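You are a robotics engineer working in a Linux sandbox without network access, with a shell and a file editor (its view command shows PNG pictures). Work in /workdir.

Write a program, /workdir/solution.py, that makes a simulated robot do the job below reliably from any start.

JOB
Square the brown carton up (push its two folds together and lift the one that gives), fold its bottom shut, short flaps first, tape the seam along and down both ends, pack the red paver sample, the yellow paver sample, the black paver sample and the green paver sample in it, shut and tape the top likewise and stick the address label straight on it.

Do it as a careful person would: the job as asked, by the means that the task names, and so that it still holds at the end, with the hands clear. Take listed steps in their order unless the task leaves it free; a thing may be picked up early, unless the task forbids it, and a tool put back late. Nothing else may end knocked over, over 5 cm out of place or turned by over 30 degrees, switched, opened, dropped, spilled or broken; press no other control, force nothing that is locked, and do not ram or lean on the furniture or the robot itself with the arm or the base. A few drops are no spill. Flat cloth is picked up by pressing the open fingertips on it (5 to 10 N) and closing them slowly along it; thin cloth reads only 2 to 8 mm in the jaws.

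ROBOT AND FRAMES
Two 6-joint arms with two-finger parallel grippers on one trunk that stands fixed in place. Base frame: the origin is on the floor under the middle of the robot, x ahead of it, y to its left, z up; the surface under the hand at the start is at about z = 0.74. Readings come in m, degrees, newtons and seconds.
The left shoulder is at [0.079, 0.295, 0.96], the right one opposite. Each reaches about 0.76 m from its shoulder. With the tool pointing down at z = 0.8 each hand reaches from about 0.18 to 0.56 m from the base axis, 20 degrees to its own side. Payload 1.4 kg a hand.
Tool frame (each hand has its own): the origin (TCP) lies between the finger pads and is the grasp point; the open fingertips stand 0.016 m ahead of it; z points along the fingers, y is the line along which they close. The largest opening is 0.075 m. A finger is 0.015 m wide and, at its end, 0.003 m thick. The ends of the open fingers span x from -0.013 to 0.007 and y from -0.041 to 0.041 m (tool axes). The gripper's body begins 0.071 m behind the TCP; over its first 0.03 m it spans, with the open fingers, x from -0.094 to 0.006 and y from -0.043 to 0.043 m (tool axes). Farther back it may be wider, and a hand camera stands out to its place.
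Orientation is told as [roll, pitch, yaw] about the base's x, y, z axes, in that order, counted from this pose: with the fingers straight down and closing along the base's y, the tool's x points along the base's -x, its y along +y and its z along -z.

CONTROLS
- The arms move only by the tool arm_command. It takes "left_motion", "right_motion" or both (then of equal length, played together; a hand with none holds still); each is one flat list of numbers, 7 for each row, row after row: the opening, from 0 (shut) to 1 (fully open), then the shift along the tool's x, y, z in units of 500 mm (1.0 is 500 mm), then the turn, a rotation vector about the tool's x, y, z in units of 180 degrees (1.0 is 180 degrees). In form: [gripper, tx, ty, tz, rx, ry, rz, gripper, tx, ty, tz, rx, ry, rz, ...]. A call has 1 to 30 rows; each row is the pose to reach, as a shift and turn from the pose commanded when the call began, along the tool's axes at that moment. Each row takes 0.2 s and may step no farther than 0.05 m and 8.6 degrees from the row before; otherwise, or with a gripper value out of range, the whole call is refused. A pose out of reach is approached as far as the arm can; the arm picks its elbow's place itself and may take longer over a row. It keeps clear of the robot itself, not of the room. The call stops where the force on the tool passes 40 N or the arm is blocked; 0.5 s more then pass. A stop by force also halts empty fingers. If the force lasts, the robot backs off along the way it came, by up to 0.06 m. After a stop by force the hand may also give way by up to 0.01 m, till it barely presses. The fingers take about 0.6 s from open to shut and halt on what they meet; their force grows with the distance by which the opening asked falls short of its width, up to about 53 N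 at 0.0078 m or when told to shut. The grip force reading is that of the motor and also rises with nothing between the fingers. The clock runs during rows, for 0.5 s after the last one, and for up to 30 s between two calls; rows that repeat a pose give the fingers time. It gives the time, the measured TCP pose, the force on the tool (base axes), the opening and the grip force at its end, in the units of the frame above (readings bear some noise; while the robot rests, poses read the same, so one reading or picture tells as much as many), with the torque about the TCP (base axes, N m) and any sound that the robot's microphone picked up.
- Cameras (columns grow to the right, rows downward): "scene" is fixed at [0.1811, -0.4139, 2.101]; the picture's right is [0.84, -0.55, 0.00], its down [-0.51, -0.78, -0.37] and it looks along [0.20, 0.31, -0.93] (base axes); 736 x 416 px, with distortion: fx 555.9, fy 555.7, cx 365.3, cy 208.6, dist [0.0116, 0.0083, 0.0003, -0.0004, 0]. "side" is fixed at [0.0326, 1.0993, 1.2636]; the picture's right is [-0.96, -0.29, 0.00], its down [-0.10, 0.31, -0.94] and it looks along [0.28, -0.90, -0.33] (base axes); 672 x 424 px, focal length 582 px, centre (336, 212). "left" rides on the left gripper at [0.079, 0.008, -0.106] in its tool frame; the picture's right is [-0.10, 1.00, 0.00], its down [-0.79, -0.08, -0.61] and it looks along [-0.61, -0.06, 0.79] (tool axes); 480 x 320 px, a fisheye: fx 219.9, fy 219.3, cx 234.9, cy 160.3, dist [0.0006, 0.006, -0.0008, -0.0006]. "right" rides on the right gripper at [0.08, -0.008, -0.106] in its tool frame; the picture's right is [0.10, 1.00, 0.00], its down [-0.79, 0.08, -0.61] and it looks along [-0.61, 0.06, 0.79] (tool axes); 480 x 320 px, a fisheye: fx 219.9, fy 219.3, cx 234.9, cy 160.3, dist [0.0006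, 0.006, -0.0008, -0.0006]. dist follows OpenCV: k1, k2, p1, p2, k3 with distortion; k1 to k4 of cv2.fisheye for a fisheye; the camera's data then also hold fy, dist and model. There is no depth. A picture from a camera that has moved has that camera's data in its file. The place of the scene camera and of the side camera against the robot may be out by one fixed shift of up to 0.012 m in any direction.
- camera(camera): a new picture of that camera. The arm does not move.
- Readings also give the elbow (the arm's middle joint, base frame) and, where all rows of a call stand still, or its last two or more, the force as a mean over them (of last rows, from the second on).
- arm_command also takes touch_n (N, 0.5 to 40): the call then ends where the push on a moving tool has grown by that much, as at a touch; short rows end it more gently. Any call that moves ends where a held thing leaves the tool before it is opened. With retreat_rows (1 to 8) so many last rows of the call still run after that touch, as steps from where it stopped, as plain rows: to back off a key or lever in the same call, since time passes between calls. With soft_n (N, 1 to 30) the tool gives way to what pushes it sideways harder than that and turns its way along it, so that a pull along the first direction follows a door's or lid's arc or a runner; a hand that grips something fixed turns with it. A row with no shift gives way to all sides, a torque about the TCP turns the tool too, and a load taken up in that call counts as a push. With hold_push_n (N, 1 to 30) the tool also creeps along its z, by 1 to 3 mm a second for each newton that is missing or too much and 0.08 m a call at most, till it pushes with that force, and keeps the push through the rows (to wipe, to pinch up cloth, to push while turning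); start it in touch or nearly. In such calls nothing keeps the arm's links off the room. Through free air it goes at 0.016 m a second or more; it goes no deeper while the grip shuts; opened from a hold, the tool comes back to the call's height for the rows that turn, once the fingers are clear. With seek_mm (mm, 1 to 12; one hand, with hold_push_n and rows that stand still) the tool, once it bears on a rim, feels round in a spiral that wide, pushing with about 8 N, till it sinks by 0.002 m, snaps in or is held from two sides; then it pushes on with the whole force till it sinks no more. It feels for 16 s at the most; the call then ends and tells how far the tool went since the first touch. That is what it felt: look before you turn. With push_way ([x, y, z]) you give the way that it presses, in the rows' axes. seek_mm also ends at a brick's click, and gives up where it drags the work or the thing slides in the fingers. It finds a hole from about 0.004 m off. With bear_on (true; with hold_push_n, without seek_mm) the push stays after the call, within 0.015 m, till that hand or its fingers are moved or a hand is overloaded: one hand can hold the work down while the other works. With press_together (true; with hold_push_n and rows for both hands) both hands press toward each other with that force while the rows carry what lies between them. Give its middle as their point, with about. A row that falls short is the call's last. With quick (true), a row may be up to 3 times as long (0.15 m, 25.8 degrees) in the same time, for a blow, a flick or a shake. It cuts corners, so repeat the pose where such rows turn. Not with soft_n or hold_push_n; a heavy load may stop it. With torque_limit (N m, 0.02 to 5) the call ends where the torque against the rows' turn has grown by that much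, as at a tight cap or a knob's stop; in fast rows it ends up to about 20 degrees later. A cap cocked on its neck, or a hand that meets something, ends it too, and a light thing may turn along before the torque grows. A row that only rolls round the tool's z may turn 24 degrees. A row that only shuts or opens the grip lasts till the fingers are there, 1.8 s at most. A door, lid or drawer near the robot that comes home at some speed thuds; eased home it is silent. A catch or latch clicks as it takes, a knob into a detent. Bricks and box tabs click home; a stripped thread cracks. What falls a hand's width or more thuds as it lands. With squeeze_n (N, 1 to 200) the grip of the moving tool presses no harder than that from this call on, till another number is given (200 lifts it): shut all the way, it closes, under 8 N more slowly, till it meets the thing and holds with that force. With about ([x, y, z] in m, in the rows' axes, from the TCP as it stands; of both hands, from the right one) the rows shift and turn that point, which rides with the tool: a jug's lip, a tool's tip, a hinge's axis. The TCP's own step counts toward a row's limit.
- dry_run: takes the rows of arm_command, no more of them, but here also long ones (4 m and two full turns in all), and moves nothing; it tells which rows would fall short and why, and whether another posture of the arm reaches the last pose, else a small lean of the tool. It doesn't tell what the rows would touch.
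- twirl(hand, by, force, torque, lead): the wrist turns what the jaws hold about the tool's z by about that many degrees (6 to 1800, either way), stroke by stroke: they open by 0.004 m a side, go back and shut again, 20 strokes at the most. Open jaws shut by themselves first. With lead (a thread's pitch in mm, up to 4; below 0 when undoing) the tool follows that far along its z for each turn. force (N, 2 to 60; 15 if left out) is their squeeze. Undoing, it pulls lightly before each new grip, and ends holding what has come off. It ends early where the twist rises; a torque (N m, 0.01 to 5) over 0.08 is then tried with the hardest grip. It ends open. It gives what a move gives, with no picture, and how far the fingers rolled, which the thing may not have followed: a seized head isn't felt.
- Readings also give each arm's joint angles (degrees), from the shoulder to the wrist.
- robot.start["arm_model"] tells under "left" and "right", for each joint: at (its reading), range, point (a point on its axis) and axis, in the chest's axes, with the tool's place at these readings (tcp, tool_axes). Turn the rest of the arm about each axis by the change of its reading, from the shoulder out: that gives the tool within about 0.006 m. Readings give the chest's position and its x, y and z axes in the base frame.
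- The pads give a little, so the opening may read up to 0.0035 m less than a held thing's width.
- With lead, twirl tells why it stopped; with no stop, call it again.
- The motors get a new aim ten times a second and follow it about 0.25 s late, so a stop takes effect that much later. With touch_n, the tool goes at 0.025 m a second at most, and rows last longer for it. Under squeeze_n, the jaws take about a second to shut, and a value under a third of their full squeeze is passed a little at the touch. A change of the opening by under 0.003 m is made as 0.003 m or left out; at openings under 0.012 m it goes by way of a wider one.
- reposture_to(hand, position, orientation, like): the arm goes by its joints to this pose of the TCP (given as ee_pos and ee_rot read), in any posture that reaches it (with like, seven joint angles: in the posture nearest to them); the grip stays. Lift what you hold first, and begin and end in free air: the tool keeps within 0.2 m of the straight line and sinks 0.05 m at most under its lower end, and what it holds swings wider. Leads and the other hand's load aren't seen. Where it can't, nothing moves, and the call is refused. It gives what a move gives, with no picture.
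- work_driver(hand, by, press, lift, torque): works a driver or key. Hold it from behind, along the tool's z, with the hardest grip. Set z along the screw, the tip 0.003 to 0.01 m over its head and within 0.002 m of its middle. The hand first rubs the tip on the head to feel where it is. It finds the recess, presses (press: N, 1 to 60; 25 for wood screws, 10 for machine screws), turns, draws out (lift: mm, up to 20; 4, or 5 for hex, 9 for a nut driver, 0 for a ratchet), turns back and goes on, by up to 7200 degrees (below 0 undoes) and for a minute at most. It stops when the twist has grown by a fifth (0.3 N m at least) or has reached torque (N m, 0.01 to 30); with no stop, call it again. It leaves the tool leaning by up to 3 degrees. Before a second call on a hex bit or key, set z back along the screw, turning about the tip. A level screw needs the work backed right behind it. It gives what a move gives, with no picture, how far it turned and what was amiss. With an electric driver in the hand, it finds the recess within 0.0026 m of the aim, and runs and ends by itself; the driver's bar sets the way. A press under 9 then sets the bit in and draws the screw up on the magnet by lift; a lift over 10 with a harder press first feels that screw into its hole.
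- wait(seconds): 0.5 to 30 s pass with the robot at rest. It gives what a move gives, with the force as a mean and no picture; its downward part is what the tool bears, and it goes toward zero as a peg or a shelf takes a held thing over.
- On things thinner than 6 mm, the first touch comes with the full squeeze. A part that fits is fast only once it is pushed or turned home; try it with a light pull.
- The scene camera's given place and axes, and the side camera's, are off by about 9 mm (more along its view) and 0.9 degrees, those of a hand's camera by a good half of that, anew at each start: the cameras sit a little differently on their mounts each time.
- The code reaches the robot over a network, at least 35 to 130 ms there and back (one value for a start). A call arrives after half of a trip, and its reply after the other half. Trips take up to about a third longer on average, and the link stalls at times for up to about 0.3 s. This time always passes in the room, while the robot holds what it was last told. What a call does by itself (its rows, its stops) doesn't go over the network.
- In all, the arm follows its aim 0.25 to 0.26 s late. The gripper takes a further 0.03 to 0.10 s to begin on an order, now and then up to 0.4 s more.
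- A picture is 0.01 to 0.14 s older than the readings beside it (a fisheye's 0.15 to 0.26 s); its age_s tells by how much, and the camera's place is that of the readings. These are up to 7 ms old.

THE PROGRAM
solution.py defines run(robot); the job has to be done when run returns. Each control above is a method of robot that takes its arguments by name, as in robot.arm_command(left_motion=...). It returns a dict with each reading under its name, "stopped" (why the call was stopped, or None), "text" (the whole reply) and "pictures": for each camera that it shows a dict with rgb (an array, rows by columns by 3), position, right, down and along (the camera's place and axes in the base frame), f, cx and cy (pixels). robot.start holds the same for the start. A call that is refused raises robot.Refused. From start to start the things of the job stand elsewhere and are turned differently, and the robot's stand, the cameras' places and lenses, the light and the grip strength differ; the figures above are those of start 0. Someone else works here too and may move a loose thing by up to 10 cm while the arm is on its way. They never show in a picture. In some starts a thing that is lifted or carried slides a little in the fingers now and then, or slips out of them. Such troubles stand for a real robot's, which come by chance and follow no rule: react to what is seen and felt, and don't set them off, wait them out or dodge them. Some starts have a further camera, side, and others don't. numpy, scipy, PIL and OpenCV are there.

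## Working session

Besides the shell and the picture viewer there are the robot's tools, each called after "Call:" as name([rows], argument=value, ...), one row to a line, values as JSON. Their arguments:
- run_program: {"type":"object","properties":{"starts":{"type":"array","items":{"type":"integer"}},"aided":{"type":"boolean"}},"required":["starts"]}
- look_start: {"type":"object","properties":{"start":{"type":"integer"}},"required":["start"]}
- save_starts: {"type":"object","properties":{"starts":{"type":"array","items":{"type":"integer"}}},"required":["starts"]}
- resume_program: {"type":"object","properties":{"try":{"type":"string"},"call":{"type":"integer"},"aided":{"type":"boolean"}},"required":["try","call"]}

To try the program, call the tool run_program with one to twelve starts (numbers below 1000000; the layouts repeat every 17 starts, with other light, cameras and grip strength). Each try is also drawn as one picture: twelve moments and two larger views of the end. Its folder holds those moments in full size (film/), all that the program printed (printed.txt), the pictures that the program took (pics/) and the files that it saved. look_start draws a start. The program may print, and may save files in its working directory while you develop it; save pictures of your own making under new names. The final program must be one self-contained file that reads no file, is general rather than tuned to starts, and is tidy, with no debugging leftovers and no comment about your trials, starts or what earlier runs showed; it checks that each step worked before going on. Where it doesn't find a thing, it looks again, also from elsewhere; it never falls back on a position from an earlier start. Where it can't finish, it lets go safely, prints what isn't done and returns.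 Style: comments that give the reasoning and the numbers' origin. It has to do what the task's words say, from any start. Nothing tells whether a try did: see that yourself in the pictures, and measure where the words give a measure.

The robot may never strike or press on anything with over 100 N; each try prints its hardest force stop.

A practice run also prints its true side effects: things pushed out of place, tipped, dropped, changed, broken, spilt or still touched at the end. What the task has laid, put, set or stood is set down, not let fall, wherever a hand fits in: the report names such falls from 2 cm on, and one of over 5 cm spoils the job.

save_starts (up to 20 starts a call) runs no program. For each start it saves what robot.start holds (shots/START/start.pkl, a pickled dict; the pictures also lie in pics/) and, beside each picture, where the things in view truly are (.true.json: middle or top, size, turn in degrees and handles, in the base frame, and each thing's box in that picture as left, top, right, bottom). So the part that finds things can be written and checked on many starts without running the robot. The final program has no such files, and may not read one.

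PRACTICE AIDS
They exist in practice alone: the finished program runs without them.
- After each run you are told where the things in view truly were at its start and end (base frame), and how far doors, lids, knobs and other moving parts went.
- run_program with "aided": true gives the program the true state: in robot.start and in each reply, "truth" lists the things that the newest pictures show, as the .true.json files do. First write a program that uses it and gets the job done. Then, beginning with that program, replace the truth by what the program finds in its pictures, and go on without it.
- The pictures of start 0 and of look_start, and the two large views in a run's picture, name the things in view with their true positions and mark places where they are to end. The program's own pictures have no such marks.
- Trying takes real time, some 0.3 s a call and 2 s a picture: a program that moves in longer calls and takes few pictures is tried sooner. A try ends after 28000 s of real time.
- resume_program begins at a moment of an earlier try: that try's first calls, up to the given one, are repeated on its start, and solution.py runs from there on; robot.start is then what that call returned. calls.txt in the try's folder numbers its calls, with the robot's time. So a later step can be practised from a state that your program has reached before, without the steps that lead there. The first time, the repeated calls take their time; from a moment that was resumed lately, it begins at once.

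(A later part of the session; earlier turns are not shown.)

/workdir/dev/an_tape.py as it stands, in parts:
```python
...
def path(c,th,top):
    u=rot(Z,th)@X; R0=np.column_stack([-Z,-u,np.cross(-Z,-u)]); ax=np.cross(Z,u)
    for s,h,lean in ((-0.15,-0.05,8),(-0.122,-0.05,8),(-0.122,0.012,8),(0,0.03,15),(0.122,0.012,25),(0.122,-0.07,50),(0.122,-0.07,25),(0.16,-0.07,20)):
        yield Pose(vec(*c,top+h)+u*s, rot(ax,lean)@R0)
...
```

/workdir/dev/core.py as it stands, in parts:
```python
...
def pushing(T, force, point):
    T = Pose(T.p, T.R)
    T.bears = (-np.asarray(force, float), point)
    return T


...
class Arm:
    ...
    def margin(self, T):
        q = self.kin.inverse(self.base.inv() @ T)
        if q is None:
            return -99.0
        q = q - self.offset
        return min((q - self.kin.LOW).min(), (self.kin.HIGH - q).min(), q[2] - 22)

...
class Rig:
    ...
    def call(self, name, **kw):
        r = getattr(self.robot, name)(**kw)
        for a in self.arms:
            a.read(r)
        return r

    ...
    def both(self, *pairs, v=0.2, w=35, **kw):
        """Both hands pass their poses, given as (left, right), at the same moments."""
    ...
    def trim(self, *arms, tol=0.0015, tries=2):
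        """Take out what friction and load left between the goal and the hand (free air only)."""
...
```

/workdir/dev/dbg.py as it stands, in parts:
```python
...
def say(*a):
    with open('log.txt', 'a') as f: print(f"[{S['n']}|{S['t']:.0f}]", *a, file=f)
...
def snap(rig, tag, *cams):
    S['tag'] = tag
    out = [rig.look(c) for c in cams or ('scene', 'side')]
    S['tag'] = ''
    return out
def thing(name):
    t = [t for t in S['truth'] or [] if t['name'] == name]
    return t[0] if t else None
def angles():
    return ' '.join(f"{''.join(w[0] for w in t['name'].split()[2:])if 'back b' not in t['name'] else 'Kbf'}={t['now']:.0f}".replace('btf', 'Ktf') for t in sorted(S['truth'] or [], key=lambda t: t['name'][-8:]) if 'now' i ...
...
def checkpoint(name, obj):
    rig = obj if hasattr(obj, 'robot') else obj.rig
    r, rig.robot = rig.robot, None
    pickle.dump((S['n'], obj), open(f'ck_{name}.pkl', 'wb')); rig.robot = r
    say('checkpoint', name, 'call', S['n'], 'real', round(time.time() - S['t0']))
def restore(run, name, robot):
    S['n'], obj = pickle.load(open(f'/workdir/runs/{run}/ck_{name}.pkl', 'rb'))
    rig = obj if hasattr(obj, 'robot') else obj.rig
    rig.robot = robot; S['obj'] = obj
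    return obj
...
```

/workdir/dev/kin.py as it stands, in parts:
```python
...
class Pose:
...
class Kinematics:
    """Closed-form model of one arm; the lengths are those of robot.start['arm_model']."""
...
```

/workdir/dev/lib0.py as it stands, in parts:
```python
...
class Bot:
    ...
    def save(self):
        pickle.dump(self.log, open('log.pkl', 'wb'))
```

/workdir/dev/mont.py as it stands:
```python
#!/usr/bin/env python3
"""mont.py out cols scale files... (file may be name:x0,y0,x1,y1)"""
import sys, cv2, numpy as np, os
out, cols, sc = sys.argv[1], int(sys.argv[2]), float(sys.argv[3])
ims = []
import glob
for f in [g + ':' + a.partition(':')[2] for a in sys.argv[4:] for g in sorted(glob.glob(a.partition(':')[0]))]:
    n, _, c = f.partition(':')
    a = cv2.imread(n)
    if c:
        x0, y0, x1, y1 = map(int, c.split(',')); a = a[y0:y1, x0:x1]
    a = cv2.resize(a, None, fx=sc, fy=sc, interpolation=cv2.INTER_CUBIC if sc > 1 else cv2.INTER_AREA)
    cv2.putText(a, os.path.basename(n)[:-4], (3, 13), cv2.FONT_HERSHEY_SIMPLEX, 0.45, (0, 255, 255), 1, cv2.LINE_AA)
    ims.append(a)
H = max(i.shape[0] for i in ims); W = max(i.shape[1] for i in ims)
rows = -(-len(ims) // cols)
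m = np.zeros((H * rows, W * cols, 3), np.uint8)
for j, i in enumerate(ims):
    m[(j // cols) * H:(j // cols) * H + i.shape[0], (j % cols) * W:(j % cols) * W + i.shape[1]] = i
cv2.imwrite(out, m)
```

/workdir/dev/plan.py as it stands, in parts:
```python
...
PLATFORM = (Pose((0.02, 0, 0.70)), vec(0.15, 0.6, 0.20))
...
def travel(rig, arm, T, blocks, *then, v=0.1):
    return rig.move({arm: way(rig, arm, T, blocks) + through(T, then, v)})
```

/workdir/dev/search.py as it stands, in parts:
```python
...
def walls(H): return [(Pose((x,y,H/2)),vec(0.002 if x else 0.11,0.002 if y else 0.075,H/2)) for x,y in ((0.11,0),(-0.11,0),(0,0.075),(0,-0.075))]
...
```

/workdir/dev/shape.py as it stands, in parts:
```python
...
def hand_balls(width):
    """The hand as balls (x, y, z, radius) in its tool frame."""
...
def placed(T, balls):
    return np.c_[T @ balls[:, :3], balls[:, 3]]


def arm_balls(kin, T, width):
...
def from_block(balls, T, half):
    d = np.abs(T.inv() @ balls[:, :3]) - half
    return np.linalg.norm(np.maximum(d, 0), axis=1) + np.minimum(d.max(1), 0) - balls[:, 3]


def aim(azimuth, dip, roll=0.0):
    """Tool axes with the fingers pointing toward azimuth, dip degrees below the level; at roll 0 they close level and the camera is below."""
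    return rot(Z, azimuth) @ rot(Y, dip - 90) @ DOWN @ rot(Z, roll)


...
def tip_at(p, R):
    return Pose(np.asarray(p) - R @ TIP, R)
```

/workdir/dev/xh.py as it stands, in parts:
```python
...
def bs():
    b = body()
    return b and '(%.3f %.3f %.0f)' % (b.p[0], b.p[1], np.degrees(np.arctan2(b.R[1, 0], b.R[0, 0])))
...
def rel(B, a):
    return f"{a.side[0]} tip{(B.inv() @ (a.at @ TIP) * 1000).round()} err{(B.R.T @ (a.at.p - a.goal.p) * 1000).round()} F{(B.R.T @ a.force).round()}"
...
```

```bash
cd /workdir; d=$(ls -d runs/*|tail -1); cat $d/log.txt; python dev/mont.py v/a.png 4 0.8 "$d/p*_side.png:100,20,580,340"
```

```text
[269|416] sq l tip[-119.   -1.  117.] err[-3. -1. -3.] F[-12.  -0.  -1.] r tip[109.  -3. 114.] err[-7. -3. -6.] F[10. -1. -0.] (array([ -8., -77., 124.]), -53.0, 90)
[271|420] mid l tip[-115.    1.  166.] err[1. 1. 1.] F[-14.  -1.  -1.] r tip[113.  -0. 166.] err[-3. -0.  1.] F[10. -1. -1.] (array([ -3.,  13., 221.]), -55.0, 169)
[273|425] down l tip[-117.   -2.   96.] err[-1. -1. 18.] F[-15.  -1.   6.] r tip[112.   4.  95.] err[-4.  4. 17.] F[ 9. -3.  4.] (array([ -8.,  17., 162.]), -55.0, 166)
[278|434] free l tip[-141.    1.   78.] err[-0.  1.  0.] F[-1.  1. -1.] r tip[140.   0.  80.] err[-1.  0.  2.] F[-2. -0.  0.] (array([ -6.,  -0., 155.]), -58.0, 180)
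[278|434] checkpoint side call 278 real 57
[280|437] sq2 l tip[-116.   -1.   79.] err[-0. -1.  1.] F[-15.  -1.   1.] r tip[111.  -2.  72.] err[-5. -2. -6.] F[ 9. -1.  1.] (array([ -5.,  -3., 161.]), -55.0, 177)
[283|445] down2 l tip[-117.   -0.   62.] err[-1.  0.  8.] F[-17.  -1.   3.] r tip[111.   2.  68.] err[-5.  2. 13.] F[ 8. -3.  4.] (array([ -8.,  12., 161.]), -57.0, 174)
[286|448] free2 l tip[-150.   -3.   63.] err[-4. -3. -7.] F[-0. -0. -2.] r tip[146.   1.  75.] err[0. 1. 5.] F[ 0. -0.  0.] (array([ -8.,   2., 155.]), -58.0, 180)
[286|448] bw=93 lw=87 rw=87 lbf=90 Kbf=90 fbf=90 rtf=-0 ltf=0 Ktf=1 ftf=1 (0.429 -0.095 -58)
[286|448] checkpoint upright call 286 real 95
[286|448] end real 95
```

View /workdir/v/a.png

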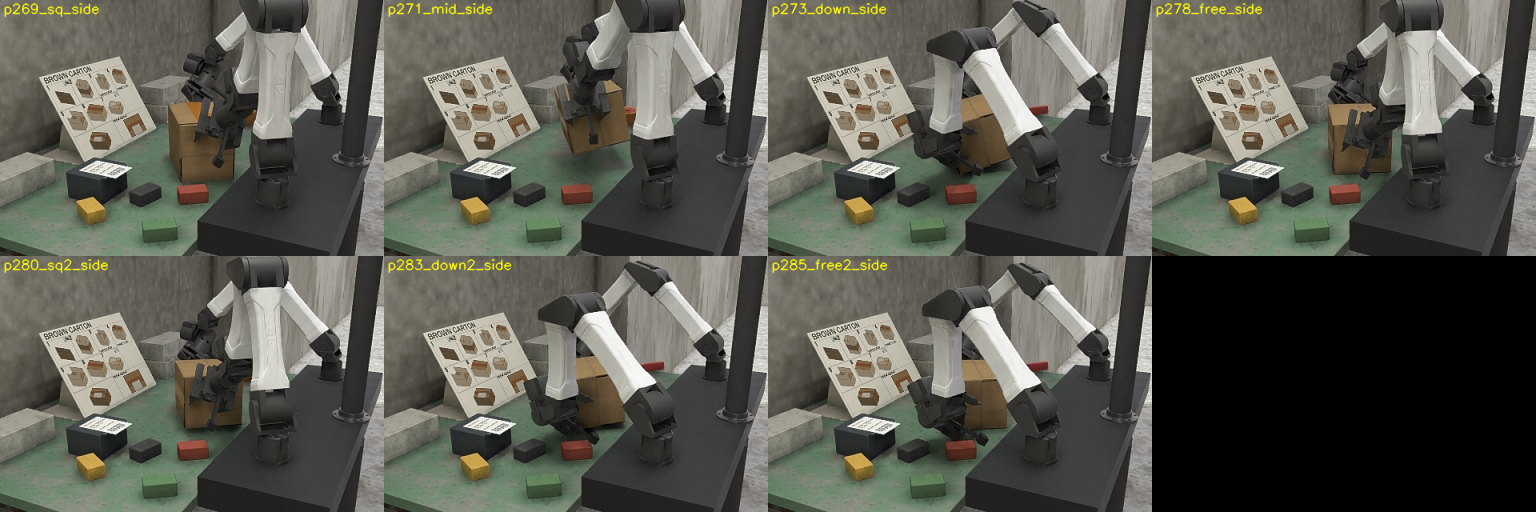

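```bash
cd /workdir; cat > solution.py <<'E'
import sys
sys.path.insert(0, '/workdir/dev')
from xh import *
@guarded
def run(robot):
    rig = restore('048_start9', 'side', robot); L, R = rig.arms
    RR = aim(135, 35, 45)
    def pair(B, z, ph, off=0, f=0, offr=None):
        return (pushing(B @ Pose((0, 0, z), rot(X, ph)) @ tip_at((-0.116 - off, 0, 0), aim(0, 35, 0)), B.R @ vec(f, 0, 0), TIP),
                pushing(B @ tip_at((0.116 + (off if offr is None else offr), 0, z), RR), B.R @ vec(-f, 0, 0), TIP))
    def see(tag, B, *cams):
        snap(rig, tag, *cams); t = thing('brown carton'); l, r = thing('brown carton left wall'), thing('brown carton right wall')
        say(tag, rel(B, L), (B.R.T @ L.torque).round(2), rel(B, R), (B.R.T @ R.torque).round(2), t and (t['yaw'], t['tilt']), [(1000 * (B.inv() @ u['centre'])).round() for u in (t, l, r) if u])
    B2 = Pose((0.43, -0.10, 0.74), rot(Z, -55)); F = 13
    rig.both(pair(B2, 0.078, 22, 0.002), pair(B2, 0.078, 22, 0, F), v=0.04); see('sq2', B2, 'left', 'right', 'scene')
    for z, ph in ((0.095, 22), (0.125, 22), (0.125, 10), (0.125, -10), (0.125, -40)):
        rig.both(pair(B2, z, ph, 0, F), v=0.04, w=15); see('s%d' % ph, B2, 'left', 'side')
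E
```

```text
(no output)
```

Call:
resume_program(try="048_start9", call=278, aided=true)

```text
start 9: the program ran to its end; ended at 449 s after 19 calls; force stops 0; side effects: sample carton right is still touched; sample carton left is still touched; picture: runs/049_start9/film.png
truly, at the start (base frame, m): brown carton middle [0.41, -0.025, 0.742], turned -90.0 degrees; paver sample middle [0.312, 0.151, 0.757], turned -53.0 degrees; brown carton inside top [0.368, -0.025, 0.818], turned -90.0 degrees; paver sample middle [0.493, 0.338, 0.757], turned -121.0 degrees; paver sample middle [0.422, 0.204, 0.757], turned -15.0 degrees; paver sample middle [0.299, 0.344, 0.757], turned 126.0 degrees; address label middle [0.53, 0.22, 0.815], turned -90.0 degrees; brown carton left bottom flap middle [0.328, 0.01, 0.748], turned to 0.0 degrees (shut 90.0, open 0.0); brown carton front bottom flap middle [0.324, -0.025, 0.742], turned to 0.0 degrees (shut 90.0, open 0.0); brown carton back bottom flap middle [0.324, -0.175, 0.751], turned to 0.0 degrees (shut 90.0, open 0.0); brown carton left wall middle [0.41, 0.01, 0.748], turned to 2.0 degrees (shut 90.0, open 0.0); brown carton back wall middle [0.41, -0.175, 0.751], turned to 178.0 degrees (shut 90.0, open 0.0); brown carton left top flap middle [0.492, 0.01, 0.748], turned to 0.0 degrees (shut 90.0, open 0.0); brown carton front top flap middle [0.496, -0.025, 0.742], turned to 0.0 degrees (shut 90.0, open 0.0); label feeder middle [0.556, 0.22, 0.777], turned -90.0 degrees; brown carton back top flap middle [0.496, -0.175, 0.751], turned to 0.0 degrees (shut 90.0, open 0.0)
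truly, at the end (base frame, m): brown carton middle [0.432, -0.099, 0.951], turned -57.0 degrees; paver sample middle [0.312, 0.151, 0.757], turned -53.0 degrees; paver sample middle [0.493, 0.338, 0.757], turned -121.0 degrees; paver sample middle [0.422, 0.204, 0.757], turned -15.0 degrees; paver sample middle [0.299, 0.344, 0.757], turned 126.0 degrees; address label middle [0.53, 0.22, 0.815], turned -90.0 degrees; brown carton right wall middle [0.49, -0.19, 0.865], turned to 87.4 degrees (shut 90.0, open 0.0); brown carton left wall middle [0.369, -0.003, 0.884], turned to 87.4 degrees (shut 90.0, open 0.0); brown carton right top flap middle [0.421, -0.235, 0.865], turned to -0.0 degrees (shut 90.0, open 0.0); brown carton left top flap middle [0.3, -0.047, 0.884], turned to 0.0 degrees (shut 90.0, open 0.0); brown carton back bottom flap middle [0.47, -0.07, 0.835], turned to 90.0 degrees (shut 90.0, open 0.0); brown carton back wall middle [0.427, -0.094, 0.797], turned to 92.6 degrees (shut 90.0, open 0.0); brown carton front bottom flap middle [0.47, -0.07, 0.913], turned to 90.1 degrees (shut 90.0, open 0.0); brown carton back top flap middle [0.355, -0.141, 0.799], turned to 1.0 degrees (shut 90.0, open 0.0); brown carton front top flap middle [0.359, -0.146, 0.951], turned to 1.3 degrees (shut 90.0, open 0.0); label feeder middle [0.556, 0.22, 0.777], turned -90.0 degrees
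truly, parts that move: brown carton left bottom flap turns from 90 (shut) to 0 (open) degrees: 0 at the start, 0 to 89.9 on the way, 89.8 at the end; brown carton front bottom flap turns from 90 (shut) to 0 (open) degrees: 0 at the start, 0 to 90.3 on the way, 90.1 at the end; brown carton back bottom flap turns from 90 (shut) to 0 (open) degrees: 0 at the start, 0 to 90.2 on the way, 90 at the end; brown carton left wall turns from 90 (shut) to 0 (open) degrees: 2 at the start, 2 to 87.4 on the way, 87.4 at the end; brown carton back wall turns from 90 (shut) to 0 (open) degrees: 178 at the start, 92.6 to 178 on the way, 92.6 at the end; brown carton left top flap turns from 90 (shut) to 0 (open) degrees: 0 at the start, 0 to 0 on the way, 0 at the end; brown carton front top flap turns from 90 (shut) to 0 (open) degrees: 0 at the start, 0 to 1.3 on the way, 1.3 at the end; brown carton back top flap turns from 90 (shut) to 0 (open) degrees: 0 at the start, 0 to 1 on the way, 1 at the end
```

```bash
cd /workdir; d=$(ls -d runs/*|tail -1); cat $d/log.txt; python dev/mont.py v/a.png 4 0.8 "$d/p*_left.png" "$d/p*_right.png" "$d/p*_side.png:100,20,580,340"
```

```text
[282|437] sq2 l tip[-116.   -1.   80.] err[-0. -1.  1.] F[-14.  -1.   1.] [0.03 0.1  0.01] r tip[111.  -2.  72.] err[-5. -2. -6.] F[10. -1. -0.] [ 0.08 -0.12 -0.06] (-55.0, 177) [array([ -4.,  -2., 161.]), array([-117.,   -1.,   90.]), array([107.,  -3.,  78.])]
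[285|439] s22 l tip[-117.   -1.   91.] err[-1. -1. -4.] F[-12.  -1.  -3.] [0.03 0.01 0.03] r tip[111.  -3.  90.] err[-5. -2. -5.] F[15.  2. -2.] [-0.01 -0.02 -0.09] (-56.0, 178) [array([ -6.,  -0., 176.]), array([-117.,    0.,  102.]), array([106.,  -4.,  96.])]
[288|441] s22 l tip[-117.   -1.  121.] err[-1. -1. -4.] F[-13.  -0.  -3.] [ 0.01 -0.08 -0.04] r tip[111.  -2. 118.] err[-5. -2. -7.] F[14.  2. -1.] [ 0.01 -0.09 -0.1 ] (-56.0, 178) [array([ -6.,  -1., 205.]), array([-117.,    0.,  132.]), array([107.,  -3., 124.])]
[291|443] s10 l tip[-116.   -2.  120.] err[-0. -2. -5.] F[-13.  -0.  -1.] [ 0.02 -0.04 -0.04] r tip[111.  -2. 118.] err[-5. -2. -7.] F[15.  2. -2.] [-0.04 -0.07 -0.03] (-56.0, 178) [array([ -6.,  -1., 205.]), array([-116.,   -0.,  132.]), array([107.,  -3., 125.])]
[294|446] s-10 l tip[-116.   -2.  127.] err[-0. -2.  2.] F[-16.  -2.   0.] [ 0.01  0.02 -0.04] r tip[111.  -2. 118.] err[-4. -2. -7.] F[15.  2. -2.] [-0.01  0.01 -0.06] (-56.0, 175) [array([ -1.,  -1., 210.]), array([-116.,    0.,  142.]), array([107.,  -2., 125.])]
[297|449] s-40 l tip[-116.    0.  127.] err[0. 0. 2.] F[-16.  -2.   1.] [-0.02  0.05 -0.08] r tip[111.  -2. 118.] err[-4. -2. -7.] F[14.  2. -2.] [ 0.06 -0.03 -0.01] (-57.0, 175) [array([  0.,   2., 211.]), array([-114.,    6.,  144.]), array([108.,  -2., 125.])]
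[297|449] end real 123
```

View /workdir/v/a.png

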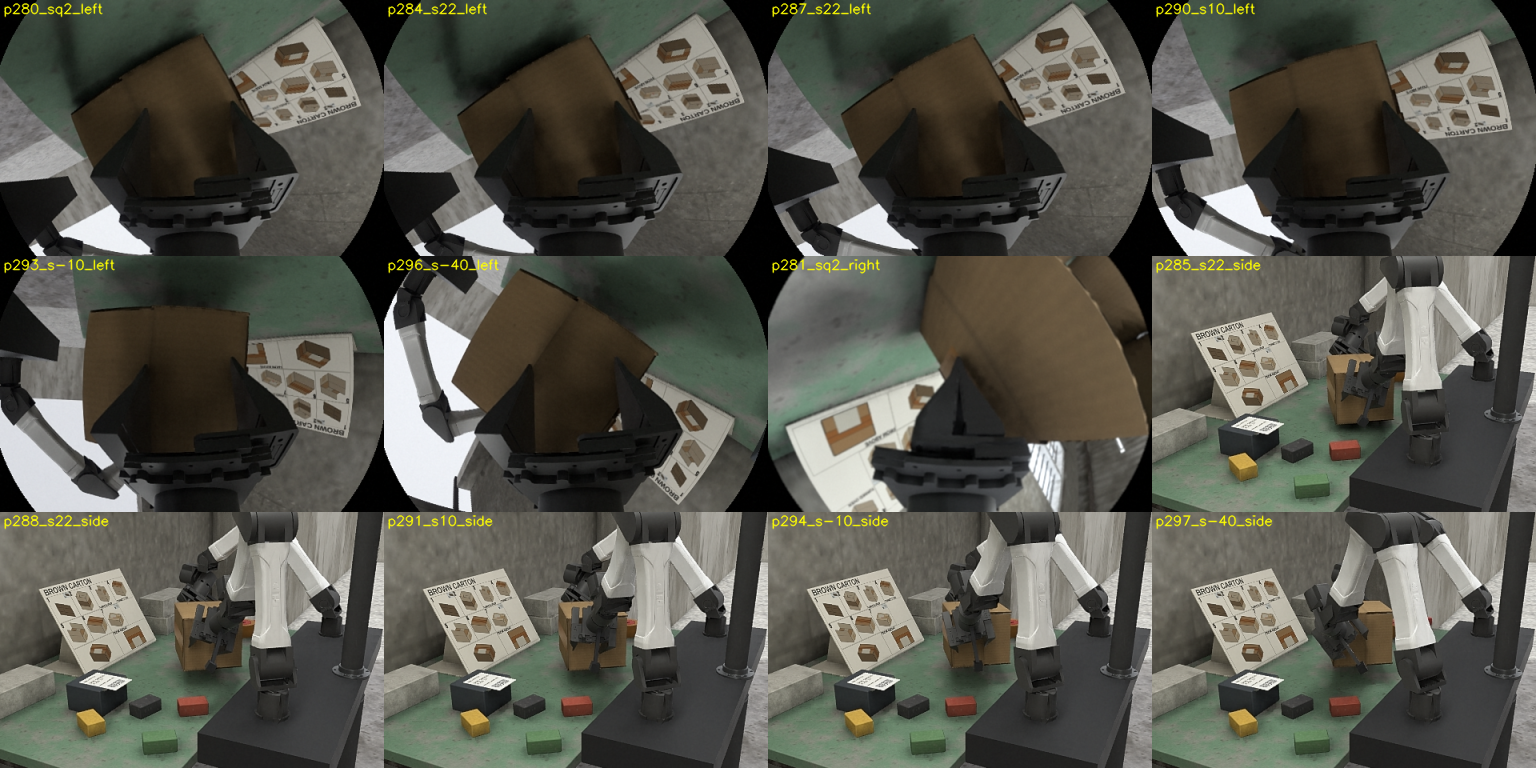

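```bash
cd /workdir; cat > dev/an_x.py <<'E'
from shape import *
np.set_printoptions(precision=2,suppress=True)
print('R', aim(135,35,45).T@vec(-1,0,0), 'L', aim(0,35,0).T@vec(1,0,0))
print('straddle', aim(0,45,0).T@vec(0,0,-1))
E
cd dev; python an_x.py; cat an_m.py search.py; cd ..; python - <<'E'
from PIL import Image
a=Image.open('/workdir/runs/049_start9/p285_s22_side.png').crop((280,130,440,260)).resize((960,780),Image.LANCZOS); a.save('/workdir/v/a.png')
E
```

```text
R [0.21 0.79 0.58] L [-0.57  0.    0.82]
straddle [0.71 0.   0.71]
import sys; sys.path.insert(0,'/workdir/dev')
from plan import *
KL, KR = Kinematics('left'), Kinematics('right')
def flap(n, a, H):
    d = 0.11 if n % 180 == 0 else 0.075
    return Pose(R=rot(Z, n)) @ Pose((d, 0, H), rot(Y, -a)) @ Pose(R=rot(Z, -n))
BOXES = [(x, y, w) for x, y in ((0.41, -0.06), (0.41, -0.14), (0.46, -0.06), (0.46, -0.14)) for w in (-65, -50)]
def rate(K, f, Hs=(0.171, 0.10), boxes=BOXES):
    out = []
    for H in Hs:
        for x, y, w in boxes:
            B = Pose((x, y, 0.74), rot(Z, w)); Ts = [B @ T for T in f(H)]
            m = min(K.margin(T) for T in Ts); c = min(from_block(arm_balls(K, T, 0.01), *PLATFORM).min() for T in Ts)
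            out.append('%3d%s' % (m, '*' if c < 0.015 else ' '))
    return ''.join(out)
if __name__ == '__main__':
    print(BOXES)
    for dip in (30, 40, 55, 70):
        for x in (-0.06,):
            print('L near pinch', dip, x, rate(KL, lambda H: [flap(-90, a, H) @ Pose((x, 0, 0.05), aim(0, dip, 0)) for a in (0, 25, 50)]))
    for dip in (30, 38, 50):
        print('L far fork  ', dip, '     ', rate(KL, lambda H: [flap(90, a, H) @ tip_at((-0.074, 0, 0), aim(0, dip, 0)) for a in (0, 25, 50)]))
    for dip in (30, 38, 50):
        print('L near fork ', dip, '     ', rate(KL, lambda H: [flap(-90, a, H) @ tip_at((-0.074, 0, 0), aim(0, dip, 0)) for a in (0, 25, 50)]))
    for dip in (40, 55, 70):
        for roll in (0, 180):
            print('R far pinch ', dip, '%5d' % roll, rate(KR, lambda H: [flap(90, a, H) @ Pose((0.06, 0, 0.05), aim(180, dip, roll)) for a in (0, 25, 50)]))
    for R3, nm in ((aim(180, 75, 180), '180,75,180'), (aim(180, 75, 0), '180,75,0'), (aim(120, 75, -15), '120,75,-15'), (aim(150, 75, -30), '150,75,-30'), (aim(120, 80, 0), '120,80,0')):
        for n in (90, -90):
            print('R push', nm, n, rate(KR, lambda H: [tip_at(flap(n, a, H) @ vec(0.05, 0, 0.055), R3).shifted(0, 0, z) for a, z in ((45, 0.04), (100, 0))]))
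import sys; sys.path.insert(0,'/workdir/dev')
from shape import *
KIN={s:Kinematics(s) for s in ('left','right')}
PLACES=[Pose((0.42,-0.11,0.74),rot(Z,-60)),Pose((0.46,-0.13,0.74),rot(Z,-60))]
def plate(side,a,H):
    "flap block: side in +x,-x,+y,-y"
    n=dict(r=0,l=180,f=90,n=-90)[side]; d,w=(0.11,0.072) if side in 'rl' else (0.075,0.11)
    T=Pose(R=rot(Z,n))@Pose((d,0,H),rot(Y,-a))
    return T.along(0,0,0.0375),vec(0.002,w,0.0375)
def walls(H): return [(Pose((x,y,H/2)),vec(0.002 if x else 0.11,0.002 if y else 0.075,H/2)) for x,y in ((0.11,0),(-0.11,0),(0,0.075),(0,-0.075))]
def search(side,case,width=0.0,Hs=(0.171,0.10),places=PLACES,azs=range(-180,180,15),dips=(35,45,55,65,75,85),rolls=range(-180,180,30),need=0.004,top=5,point=TIP):
    "case(H) -> list of (tip point, blocks) in the box frame"
    hb=hand_balls(width); hb=hb[hb[:,2]<-0.02]; res=[]
    for az in azs:
      for dip in dips:
        for roll in rolls:
            R=aim(az,dip,roll); cl=1
            Ts=[]
            for H in Hs:
                for p,blocks in case(H):
                    T=Pose(p-R@point,R); Ts.append(T); b=placed(T,hb)
                    cl=min([cl,(b[:,2]-b[:,3]).min()]+[from_block(b,P,h).min() for P,h in blocks])
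                    if cl<need: break
                if cl<need: break
            if cl<need: continue
            m=99
            for B in places:
                for T in Ts:
                    m=min(m,KIN[side].margin(B@T))
                    if m<0: break
                if m<0: break
            if m>0: res.append((round(min(m/20,cl/0.012),2),az,dip,roll,int(m),round(float(cl)*1000)))
    return [tuple(float(x) if i==0 else x for i,x in enumerate(r)) for r in sorted(res,reverse=True)[:top]]
```

View /workdir/v/a.png

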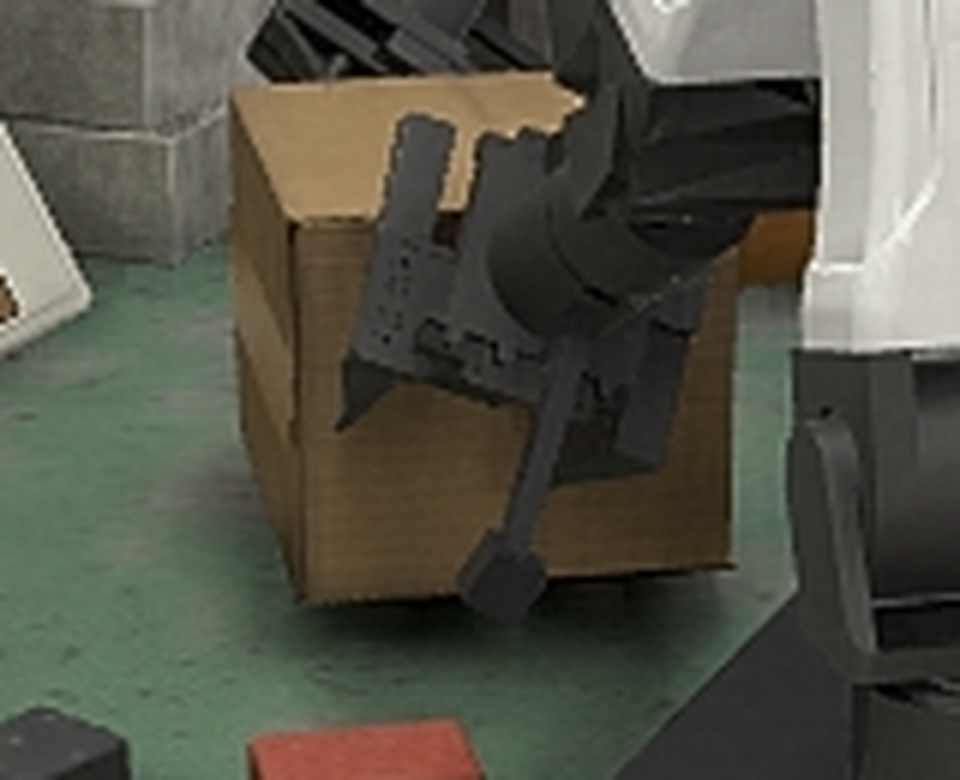

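```bash
cd /workdir
cat > dev/an_x.py <<'E'
from plan import *
import sys
for side,sg in (('left',-1),('right',1)):
    K=Kinematics(side); res=[]
    hb=hand_balls(0); hb=hb[hb[:,2]<-0.02]
    places=[Pose((x,y,0.74),rot(Z,w)) for x,y in ((0.39,-0.05),(0.45,-0.06),(0.43,-0.14)) for w in (-65,-50)]
    for az in range(-75,76,15):
        for dip in (25,35,45,55):
            for roll in range(-120,121,15):
                R=aim(az+(180 if sg>0 else 0),dip,roll); n=R.T@vec(-sg,0,0)
                if n[0]<0.12 or n[2]<0.35: continue
                b=placed(tip_at((0,0,0),R),hb)
                cl=(sg*b[:,0]-b[:,3]).min()
                if cl<0.008 or (b[:,2]-b[:,3]).min()<-0.06: continue
                Ts=[B@tip_at((sg*0.116,0,z),R) for B in places for z in (0.075,0.15)]
                m=min(K.margin(T) for T in Ts)
                if m<5: continue
                c=min(from_block(arm_balls(K,T,0.0),*PLATFORM).min() for T in Ts)
                res.append((round(min(m/25,c/0.02,cl/0.012),2),az,dip,roll,int(m),int(c*1000),int(cl*1000),n.round(2).tolist()))
    print(side); [print(r) for r in sorted(res,reverse=True)[:8]]
E
cd dev; python an_x.py
```

```text
left
(np.float64(0.78), -15, 55, -120, 19, 50, 11, [0.17, -0.81, 0.55])
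(np.float64(0.74), 0, 55, -105, 18, 36, 12, [0.21, -0.79, 0.57])
(np.float64(0.72), 0, 45, -105, 18, 19, 19, [0.18, -0.68, 0.71])
(np.float64(0.7), 15, 55, -90, 17, 21, 11, [0.26, -0.79, 0.55])
(np.float64(0.62), 30, 55, -75, 15, 12, 8, [0.3, -0.81, 0.5])
(np.float64(0.21), 0, 35, -105, 12, 4, 25, [0.15, -0.55, 0.82])
(np.float64(0.17), 15, 45, -90, 18, 3, 18, [0.26, -0.68, 0.68])
(np.float64(-0.01), 45, 45, -60, 14, 0, 9, [0.36, -0.79, 0.5])
right
(np.float64(0.73), -45, 45, 45, 18, 41, 8, [0.15, 0.85, 0.5])
(np.float64(0.68), -45, 45, 60, 16, 40, 9, [0.36, 0.79, 0.5])
(np.float64(0.68), -45, 35, 45, 16, 40, 12, [0.21, 0.79, 0.58])
(np.float64(0.63), -45, 35, 60, 15, 39, 13, [0.41, 0.7, 0.58])
(np.float64(0.49), -45, 25, 45, 12, 37, 15, [0.29, 0.71, 0.64])
(np.float64(0.44), -45, 25, 60, 10, 35, 16, [0.46, 0.61, 0.64])
(np.float64(0.4), -45, 25, 75, 10, 34, 8, [0.61, 0.47, 0.64])
```

```bash
cd /workdir; cat > solution.py <<'E'
import sys
sys.path.insert(0, '/workdir/dev')
from xh import *
@guarded
def run(robot):
    rig = restore('046_start9', 'f0', robot); L, R = rig.arms
    B = Pose((0.390, -0.057, 0.74), rot(Z, -55)); H = 0.171
    blk = [(B @ Pose((0, 0, 0.09)), vec(0.12, 0.08, 0.09))]
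    RR = aim(135, 40, 50); RL = aim(12, 50, -95); R.opening = 0; L.opening = 0
    def pair(B, z, y, off=0, f=0):
        return (pushing(B @ tip_at((-0.116 - off, y, z), RL), B.R @ vec(f, 0, 0), TIP),
                pushing(B @ tip_at((0.116 + off, y, z), RR), B.R @ vec(-f, 0, 0), TIP))
    def see(tag, B, *cams):
        snap(rig, tag, *cams); t = thing('brown carton'); l, r = thing('brown carton left wall'), thing('brown carton right wall')
        say(tag, rel(B, L), rel(B, R), t and (t['yaw'], t['tilt']), [(1000 * (B.inv() @ u['centre'])).round() for u in (t, l, r) if u])
    B2 = Pose((0.43, -0.10, 0.74), rot(Z, -55))
    y = -0.007; F = 8; z = 0.093
    travel(rig, L, pair(B, z, y, 0.03)[0], blk)
    rig.both(pair(B, z, y, 0.015)); rig.trim(L, R)
    checkpoint('f1', rig)
    rig.both(pair(B, z, y, 0.002), pair(B, z, y, 0, F), v=0.04); see('sq', B, 'side')
    rig.both(pair(B, 0.115, y, 0, F), v=0.03); see('up1', B, 'side')
    rig.both(pair(B, 0.14, y, 0, F), v=0.03); see('up2', B, 'side')
    for i in range(3): rig.call('wait', seconds=0.5); see('w', B, 'side')
    rig.both(pair(B2, 0.14, y, 0, F), v=0.06); see('mid', B2, 'side')
    rig.both(pair(B2, 0.078, y, 0, F), v=0.04); see('down', B2, 'side')
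    rig.both(pair(B2, 0.078, y, 0, 0), pair(B2, 0.08, y, 0.03), v=0.05); see('free', B2, 'side', 'scene'); say(angles(), bs())
    checkpoint('upright', rig)
E
```

```text
(no output)
```

Call:
resume_program(try="046_start9", call=263, aided=true)

```text
start 9: the program ran to its end; ended at 438 s after 24 calls; force stops 0; side effects: none; picture: runs/050_start9/film.png
truly, at the start (base frame, m): brown carton middle [0.41, -0.025, 0.742], turned -90.0 degrees; paver sample middle [0.312, 0.151, 0.757], turned -53.0 degrees; brown carton inside top [0.368, -0.025, 0.818], turned -90.0 degrees; paver sample middle [0.493, 0.338, 0.757], turned -121.0 degrees; paver sample middle [0.422, 0.204, 0.757], turned -15.0 degrees; paver sample middle [0.299, 0.344, 0.757], turned 126.0 degrees; address label middle [0.53, 0.22, 0.815], turned -90.0 degrees; brown carton left bottom flap middle [0.328, 0.01, 0.748], turned to 0.0 degrees (shut 90.0, open 0.0); brown carton front bottom flap middle [0.324, -0.025, 0.742], turned to 0.0 degrees (shut 90.0, open 0.0); brown carton back bottom flap middle [0.324, -0.175, 0.751], turned to 0.0 degrees (shut 90.0, open 0.0); brown carton left wall middle [0.41, 0.01, 0.748], turned to 2.0 degrees (shut 90.0, open 0.0); brown carton back wall middle [0.41, -0.175, 0.751], turned to 178.0 degrees (shut 90.0, open 0.0); brown carton left top flap middle [0.492, 0.01, 0.748], turned to 0.0 degrees (shut 90.0, open 0.0); brown carton front top flap middle [0.496, -0.025, 0.742], turned to 0.0 degrees (shut 90.0, open 0.0); label feeder middle [0.556, 0.22, 0.777], turned -90.0 degrees; brown carton back top flap middle [0.496, -0.175, 0.751], turned to 0.0 degrees (shut 90.0, open 0.0)
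truly, at the end (base frame, m): brown carton middle [0.462, -0.068, 0.79], turned -54.0 degrees; paver sample middle [0.312, 0.151, 0.757], turned -53.0 degrees; brown carton inside top [0.4, -0.114, 0.748], turned -54.0 degrees; paver sample middle [0.493, 0.338, 0.757], turned -121.0 degrees; paver sample middle [0.422, 0.204, 0.757], turned -15.0 degrees; paver sample middle [0.299, 0.344, 0.757], turned 126.0 degrees; address label middle [0.53, 0.22, 0.815], turned -90.0 degrees; brown carton right top flap middle [0.468, -0.206, 0.872], turned to -0.0 degrees (shut 90.0, open 0.0); brown carton left wall middle [0.336, -0.026, 0.79], turned to 87.4 degrees (shut 90.0, open 0.0); brown carton right wall middle [0.468, -0.206, 0.79], turned to 87.4 degrees (shut 90.0, open 0.0); brown carton left top flap middle [0.336, -0.026, 0.872], turned to 0.0 degrees (shut 90.0, open 0.0); brown carton left bottom flap middle [0.36, -0.056, 0.746], turned to 89.9 degrees (shut 90.0, open 0.0); brown carton right bottom flap middle [0.444, -0.177, 0.746], turned to 89.9 degrees (shut 90.0, open 0.0); brown carton front top flap middle [0.462, -0.069, 0.876], turned to 1.2 degrees (shut 90.0, open 0.0); brown carton back top flap middle [0.343, -0.164, 0.876], turned to 1.1 degrees (shut 90.0, open 0.0); brown carton back wall middle [0.342, -0.164, 0.79], turned to 92.6 degrees (shut 90.0, open 0.0)
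truly, parts that move: brown carton left bottom flap turns from 90 (shut) to 0 (open) degrees: 0 at the start, 0 to 89.9 on the way, 89.9 at the end; brown carton front bottom flap turns from 90 (shut) to 0 (open) degrees: 0 at the start, 0 to 90.3 on the way, 90.2 at the end; brown carton back bottom flap turns from 90 (shut) to 0 (open) degrees: 0 at the start, 0 to 90.2 on the way, 90.2 at the end; brown carton left wall turns from 90 (shut) to 0 (open) degrees: 2 at the start, 2 to 87.4 on the way, 87.4 at the end; brown carton back wall turns from 90 (shut) to 0 (open) degrees: 178 at the start, 92.6 to 178 on the way, 92.6 at the end; brown carton left top flap turns from 90 (shut) to 0 (open) degrees: 0 at the start, 0 to 0 on the way, 0 at the end; brown carton front top flap turns from 90 (shut) to 0 (open) degrees: 0 at the start, 0 to 1.5 on the way, 1.2 at the end; brown carton back top flap turns from 90 (shut) to 0 (open) degrees: 0 at the start, 0 to 1.1 on the way, 1.1 at the end
```

```bash
cd /workdir; d=$(ls -d runs/*|tail -1); cat $d/log.txt; python dev/mont.py v/a.png 5 0.8 "$d/p*_side.png:180,60,540,320"
```

```text
[268|420] checkpoint f1 call 268 real 26
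[270|422] sq l tip[-116.   -6.   94.] err[-0.  1.  1.] F[-8.  0.  1.] r tip[115.  -8.  90.] err[-1. -1. -3.] F[ 9.  1. -2.] (-55.0, 90) [array([ -5., -76., 124.]), array([-114.,    1.,  124.]), array([110.,   1., 124.])]
[272|424] up1 l tip[-118.   -7.  110.] err[-2.  0. -5.] F[-8. -0. -2.] r tip[113. -11. 111.] err[-3. -4. -4.] F[ 8.  1. -3.] (-55.0, 101) [array([ -9., -70., 152.]), array([-117.,    6.,  136.]), array([107.,   6., 140.])]
[274|426] up2 l tip[-118.   -7.  135.] err[-2. -0. -5.] F[-7. -0. -2.] r tip[114. -10. 136.] err[-2. -3. -4.] F[10.  2. -1.] (-57.0, 83) [array([-7., 32., 91.]), array([-118.,  -41.,  105.]), array([106., -47.,  96.])]
[276|428] w l tip[-118.   -7.  135.] err[-2. -0. -5.] F[-7.  0. -1.] r tip[113. -10. 136.] err[-2. -3. -4.] F[ 9.  2. -1.] (-55.0, 140) [array([ -6.,  45., 154.]), array([-117.,   -5.,  100.]), array([106.,  -4.,  91.])]
[278|429] w l tip[-118.   -7.  135.] err[-2. -0. -5.] F[-7.  1. -0.] r tip[114.  -9. 136.] err[-2. -2. -4.] F[10.  2. -1.] (-55.0, 139) [array([ -7.,  46., 154.]), array([-117.,   -5.,  100.]), array([106.,  -4.,  91.])]
[280|430] w l tip[-118.   -7.  135.] err[-2. -0. -5.] F[-7. -0. -1.] r tip[114.  -9. 136.] err[-2. -2. -4.] F[10.  3. -1.] (-55.0, 139) [array([ -7.,  46., 153.]), array([-117.,   -6.,  100.]), array([106.,  -4.,  91.])]
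[282|432] mid l tip[-118.   -8.  138.] err[-2. -1. -2.] F[-10.  -2.  -2.] r tip[114.  -9. 143.] err[-2. -1.  3.] F[ 7. -0.  0.] (-55.0, 138) [array([ -7.,  46., 156.]), array([-116.,   -8.,  102.]), array([107.,  -6.,  97.])]
[284|435] down l tip[-116.   -9.   81.] err[-0. -2.  3.] F[-9. -1.  2.] r tip[115.  -3.  86.] err[-1.  4.  8.] F[ 5. -1.  2.] (-54.0, 90) [array([-8., 45., 50.]), array([-115.,  -35.,   50.]), array([109., -29.,  50.])]
[287|438] free l tip[-146.   -8.   78.] err[-0. -1. -2.] F[ 1. -0. -2.] r tip[146.  -7.  86.] err[0. 0. 6.] F[-0.  0.  1.] (-54.0, 90) [array([-8., 45., 50.]), array([-115.,  -35.,   50.]), array([109., -30.,  50.])]
[287|438] bw=93 lw=87 rw=87 lbf=90 rbf=90 rtf=-0 ltf=0 ftf=1 Ktf=1 (0.402 -0.116 -54)
[287|438] checkpoint upright call 287 real 82
[287|438] end real 82
```

View /workdir/v/a.png

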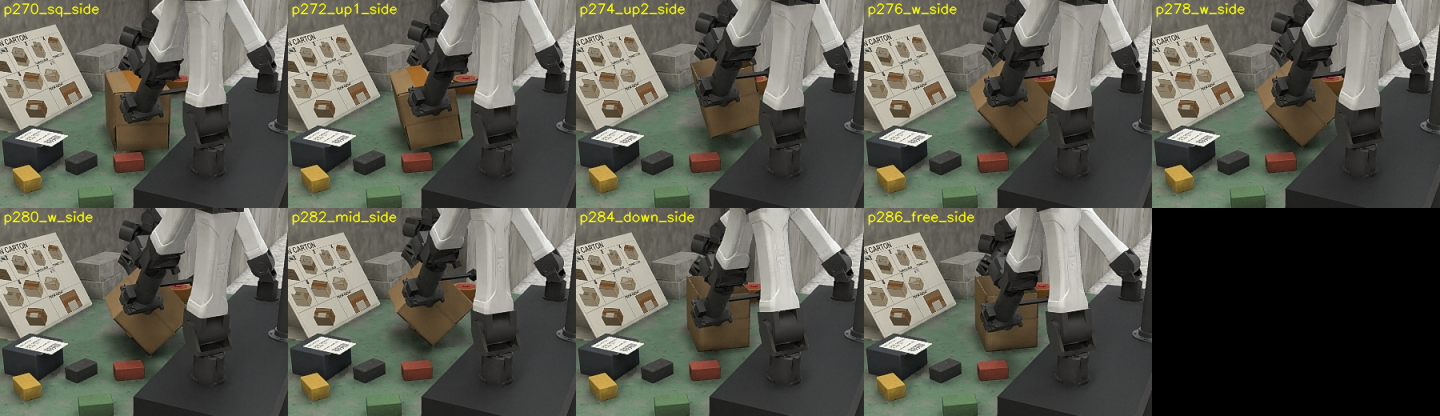

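```bash
cd /workdir
python - <<'E'
import json
for t in json.load(open('/workdir/shots/9/pics/000_scene.true.json')) if 0 else []: pass
import glob
f=glob.glob('/workdir/shots/9/**/*scene*.true.json',recursive=True)[0]
d=json.load(open(f))
for t in (d if isinstance(d,list) else d.get('things',d)):
    if 'carton' not in t['name']: print(t)
E
cat > dev/an_x.py <<'E'
from search import *
from plan import *
K=Kinematics('left')
W=walls(0.171)
res=[]
for d in (48,52,56,60):
  for t in (8,12,16,20):
    for x in (0.05,0.055,0.06,0.065):
      for y in (0.034,0.037,0.04):
        hb=hand_balls(0.052); cl=[];cp=[]
        R=rot(X,t)@aim(0,d,0)
        for z in np.arange(0.032,0.2,0.01):
            b=placed(Pose((x,y,z),R),hb)
            cl.append(min(from_block(b,P,h).min() for P,h in W))
        b=placed(Pose((x,y,0.032),R),hb)
        cp=from_block(b,Pose((x,-y,0.0235)),vec(0.0375,0.0225,0.0175)).min()
        res.append((round(min(min(cl),cp,0.11-x-0.0375)*1000,1),d,t,x,y,round(min(cl)*1000,1),round(cp*1000,1)))
for r in sorted(res,reverse=True)[:12]: print(*r)
for d in (50,56):
  for bx,by,w in ((0.402,-0.116,-54),(0.43,-0.07,-55),(0.45,-0.08,-55),(0.45,-0.12,-55),(0.41,-0.14,-55)):
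    B=Pose((bx,by,0.74),rot(Z,w))
    print(d,bx,by,[int(K.margin(B@Pose((0.058,s*0.037,z),rot(X,s*15)@aim(0,d,0)))) for s in (1,-1) for z in (0.03,0.12,0.21)])
E
cd dev; python an_x.py
```

```text
{'name': 'paver sample', 'centre': [0.312, 0.151, 0.757], 'size': [0.045, 0.075, 0.035], 'yaw': -53.0, 'tilt': 0, 'foot_top_z': [0.74, 0.775]}
{'name': 'paver sample', 'centre': [0.493, 0.338, 0.757], 'size': [0.045, 0.075, 0.035], 'yaw': -121.0, 'tilt': 0, 'foot_top_z': [0.74, 0.775], 'box': [324, 118, 354, 141]}
{'name': 'paver sample', 'centre': [0.422, 0.204, 0.757], 'size': [0.045, 0.075, 0.035], 'yaw': -15.0, 'tilt': 0, 'foot_top_z': [0.74, 0.775]}
{'name': 'paver sample', 'centre': [0.299, 0.344, 0.757], 'size': [0.045, 0.075, 0.035], 'yaw': 126.0, 'tilt': 0, 'foot_top_z': [0.74, 0.775], 'box': [255, 139, 284, 173]}
{'name': 'address label', 'centre': [0.53, 0.22, 0.815], 'size': [0.076, 0.114, 0.0], 'yaw': -90.0, 'tilt': 0, 'foot_top_z': [0.814, 0.816], 'box': [345, 127, 400, 168]}
{'name': 'label feeder', 'centre': [0.556, 0.22, 0.777], 'size': [0.12, 0.118, 0.075], 'yaw': -90.0, 'tilt': 0, 'foot_top_z': [0.74, 0.815], 'box': [352, 117, 413, 183]}
3.3 48 20 0.065 0.037 3.3 5.6
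3.3 48 20 0.06 0.037 3.3 5.6
3.3 48 20 0.055 0.037 3.3 5.6
3.1 60 16 0.055 0.034 5.4 3.1
3.1 60 16 0.05 0.034 5.4 3.1
3.1 52 20 0.065 0.037 3.1 5.4
3.1 52 20 0.06 0.037 3.1 5.4
3.1 52 20 0.055 0.037 3.1 5.4
3.1 52 20 0.05 0.037 3.1 5.4
2.9 56 20 0.065 0.037 2.9 5.3
2.9 56 20 0.06 0.037 2.9 5.3
2.9 56 20 0.055 0.037 2.9 5.3
50 0.402 -0.116 [48, 42, 25, 47, 41, 23]
50 0.43 -0.07 [55, 50, 35, 53, 47, 31]
50 0.45 -0.08 [45, 39, 21, 43, 37, 16]
50 0.45 -0.12 [29, 21, -99, 27, 17, -99]
50 0.41 -0.14 [36, 28, -99, 35, 27, -99]
56 0.402 -0.116 [36, 27, -99, 35, 26, -99]
56 0.43 -0.07 [45, 38, 16, 42, 34, 8]
56 0.45 -0.08 [33, 24, -99, 29, 18, -99]
56 0.45 -0.12 [7, -99, -99, -3, -99, -99]
56 0.41 -0.14 [19, 2, -99, 17, -7, -99]
```

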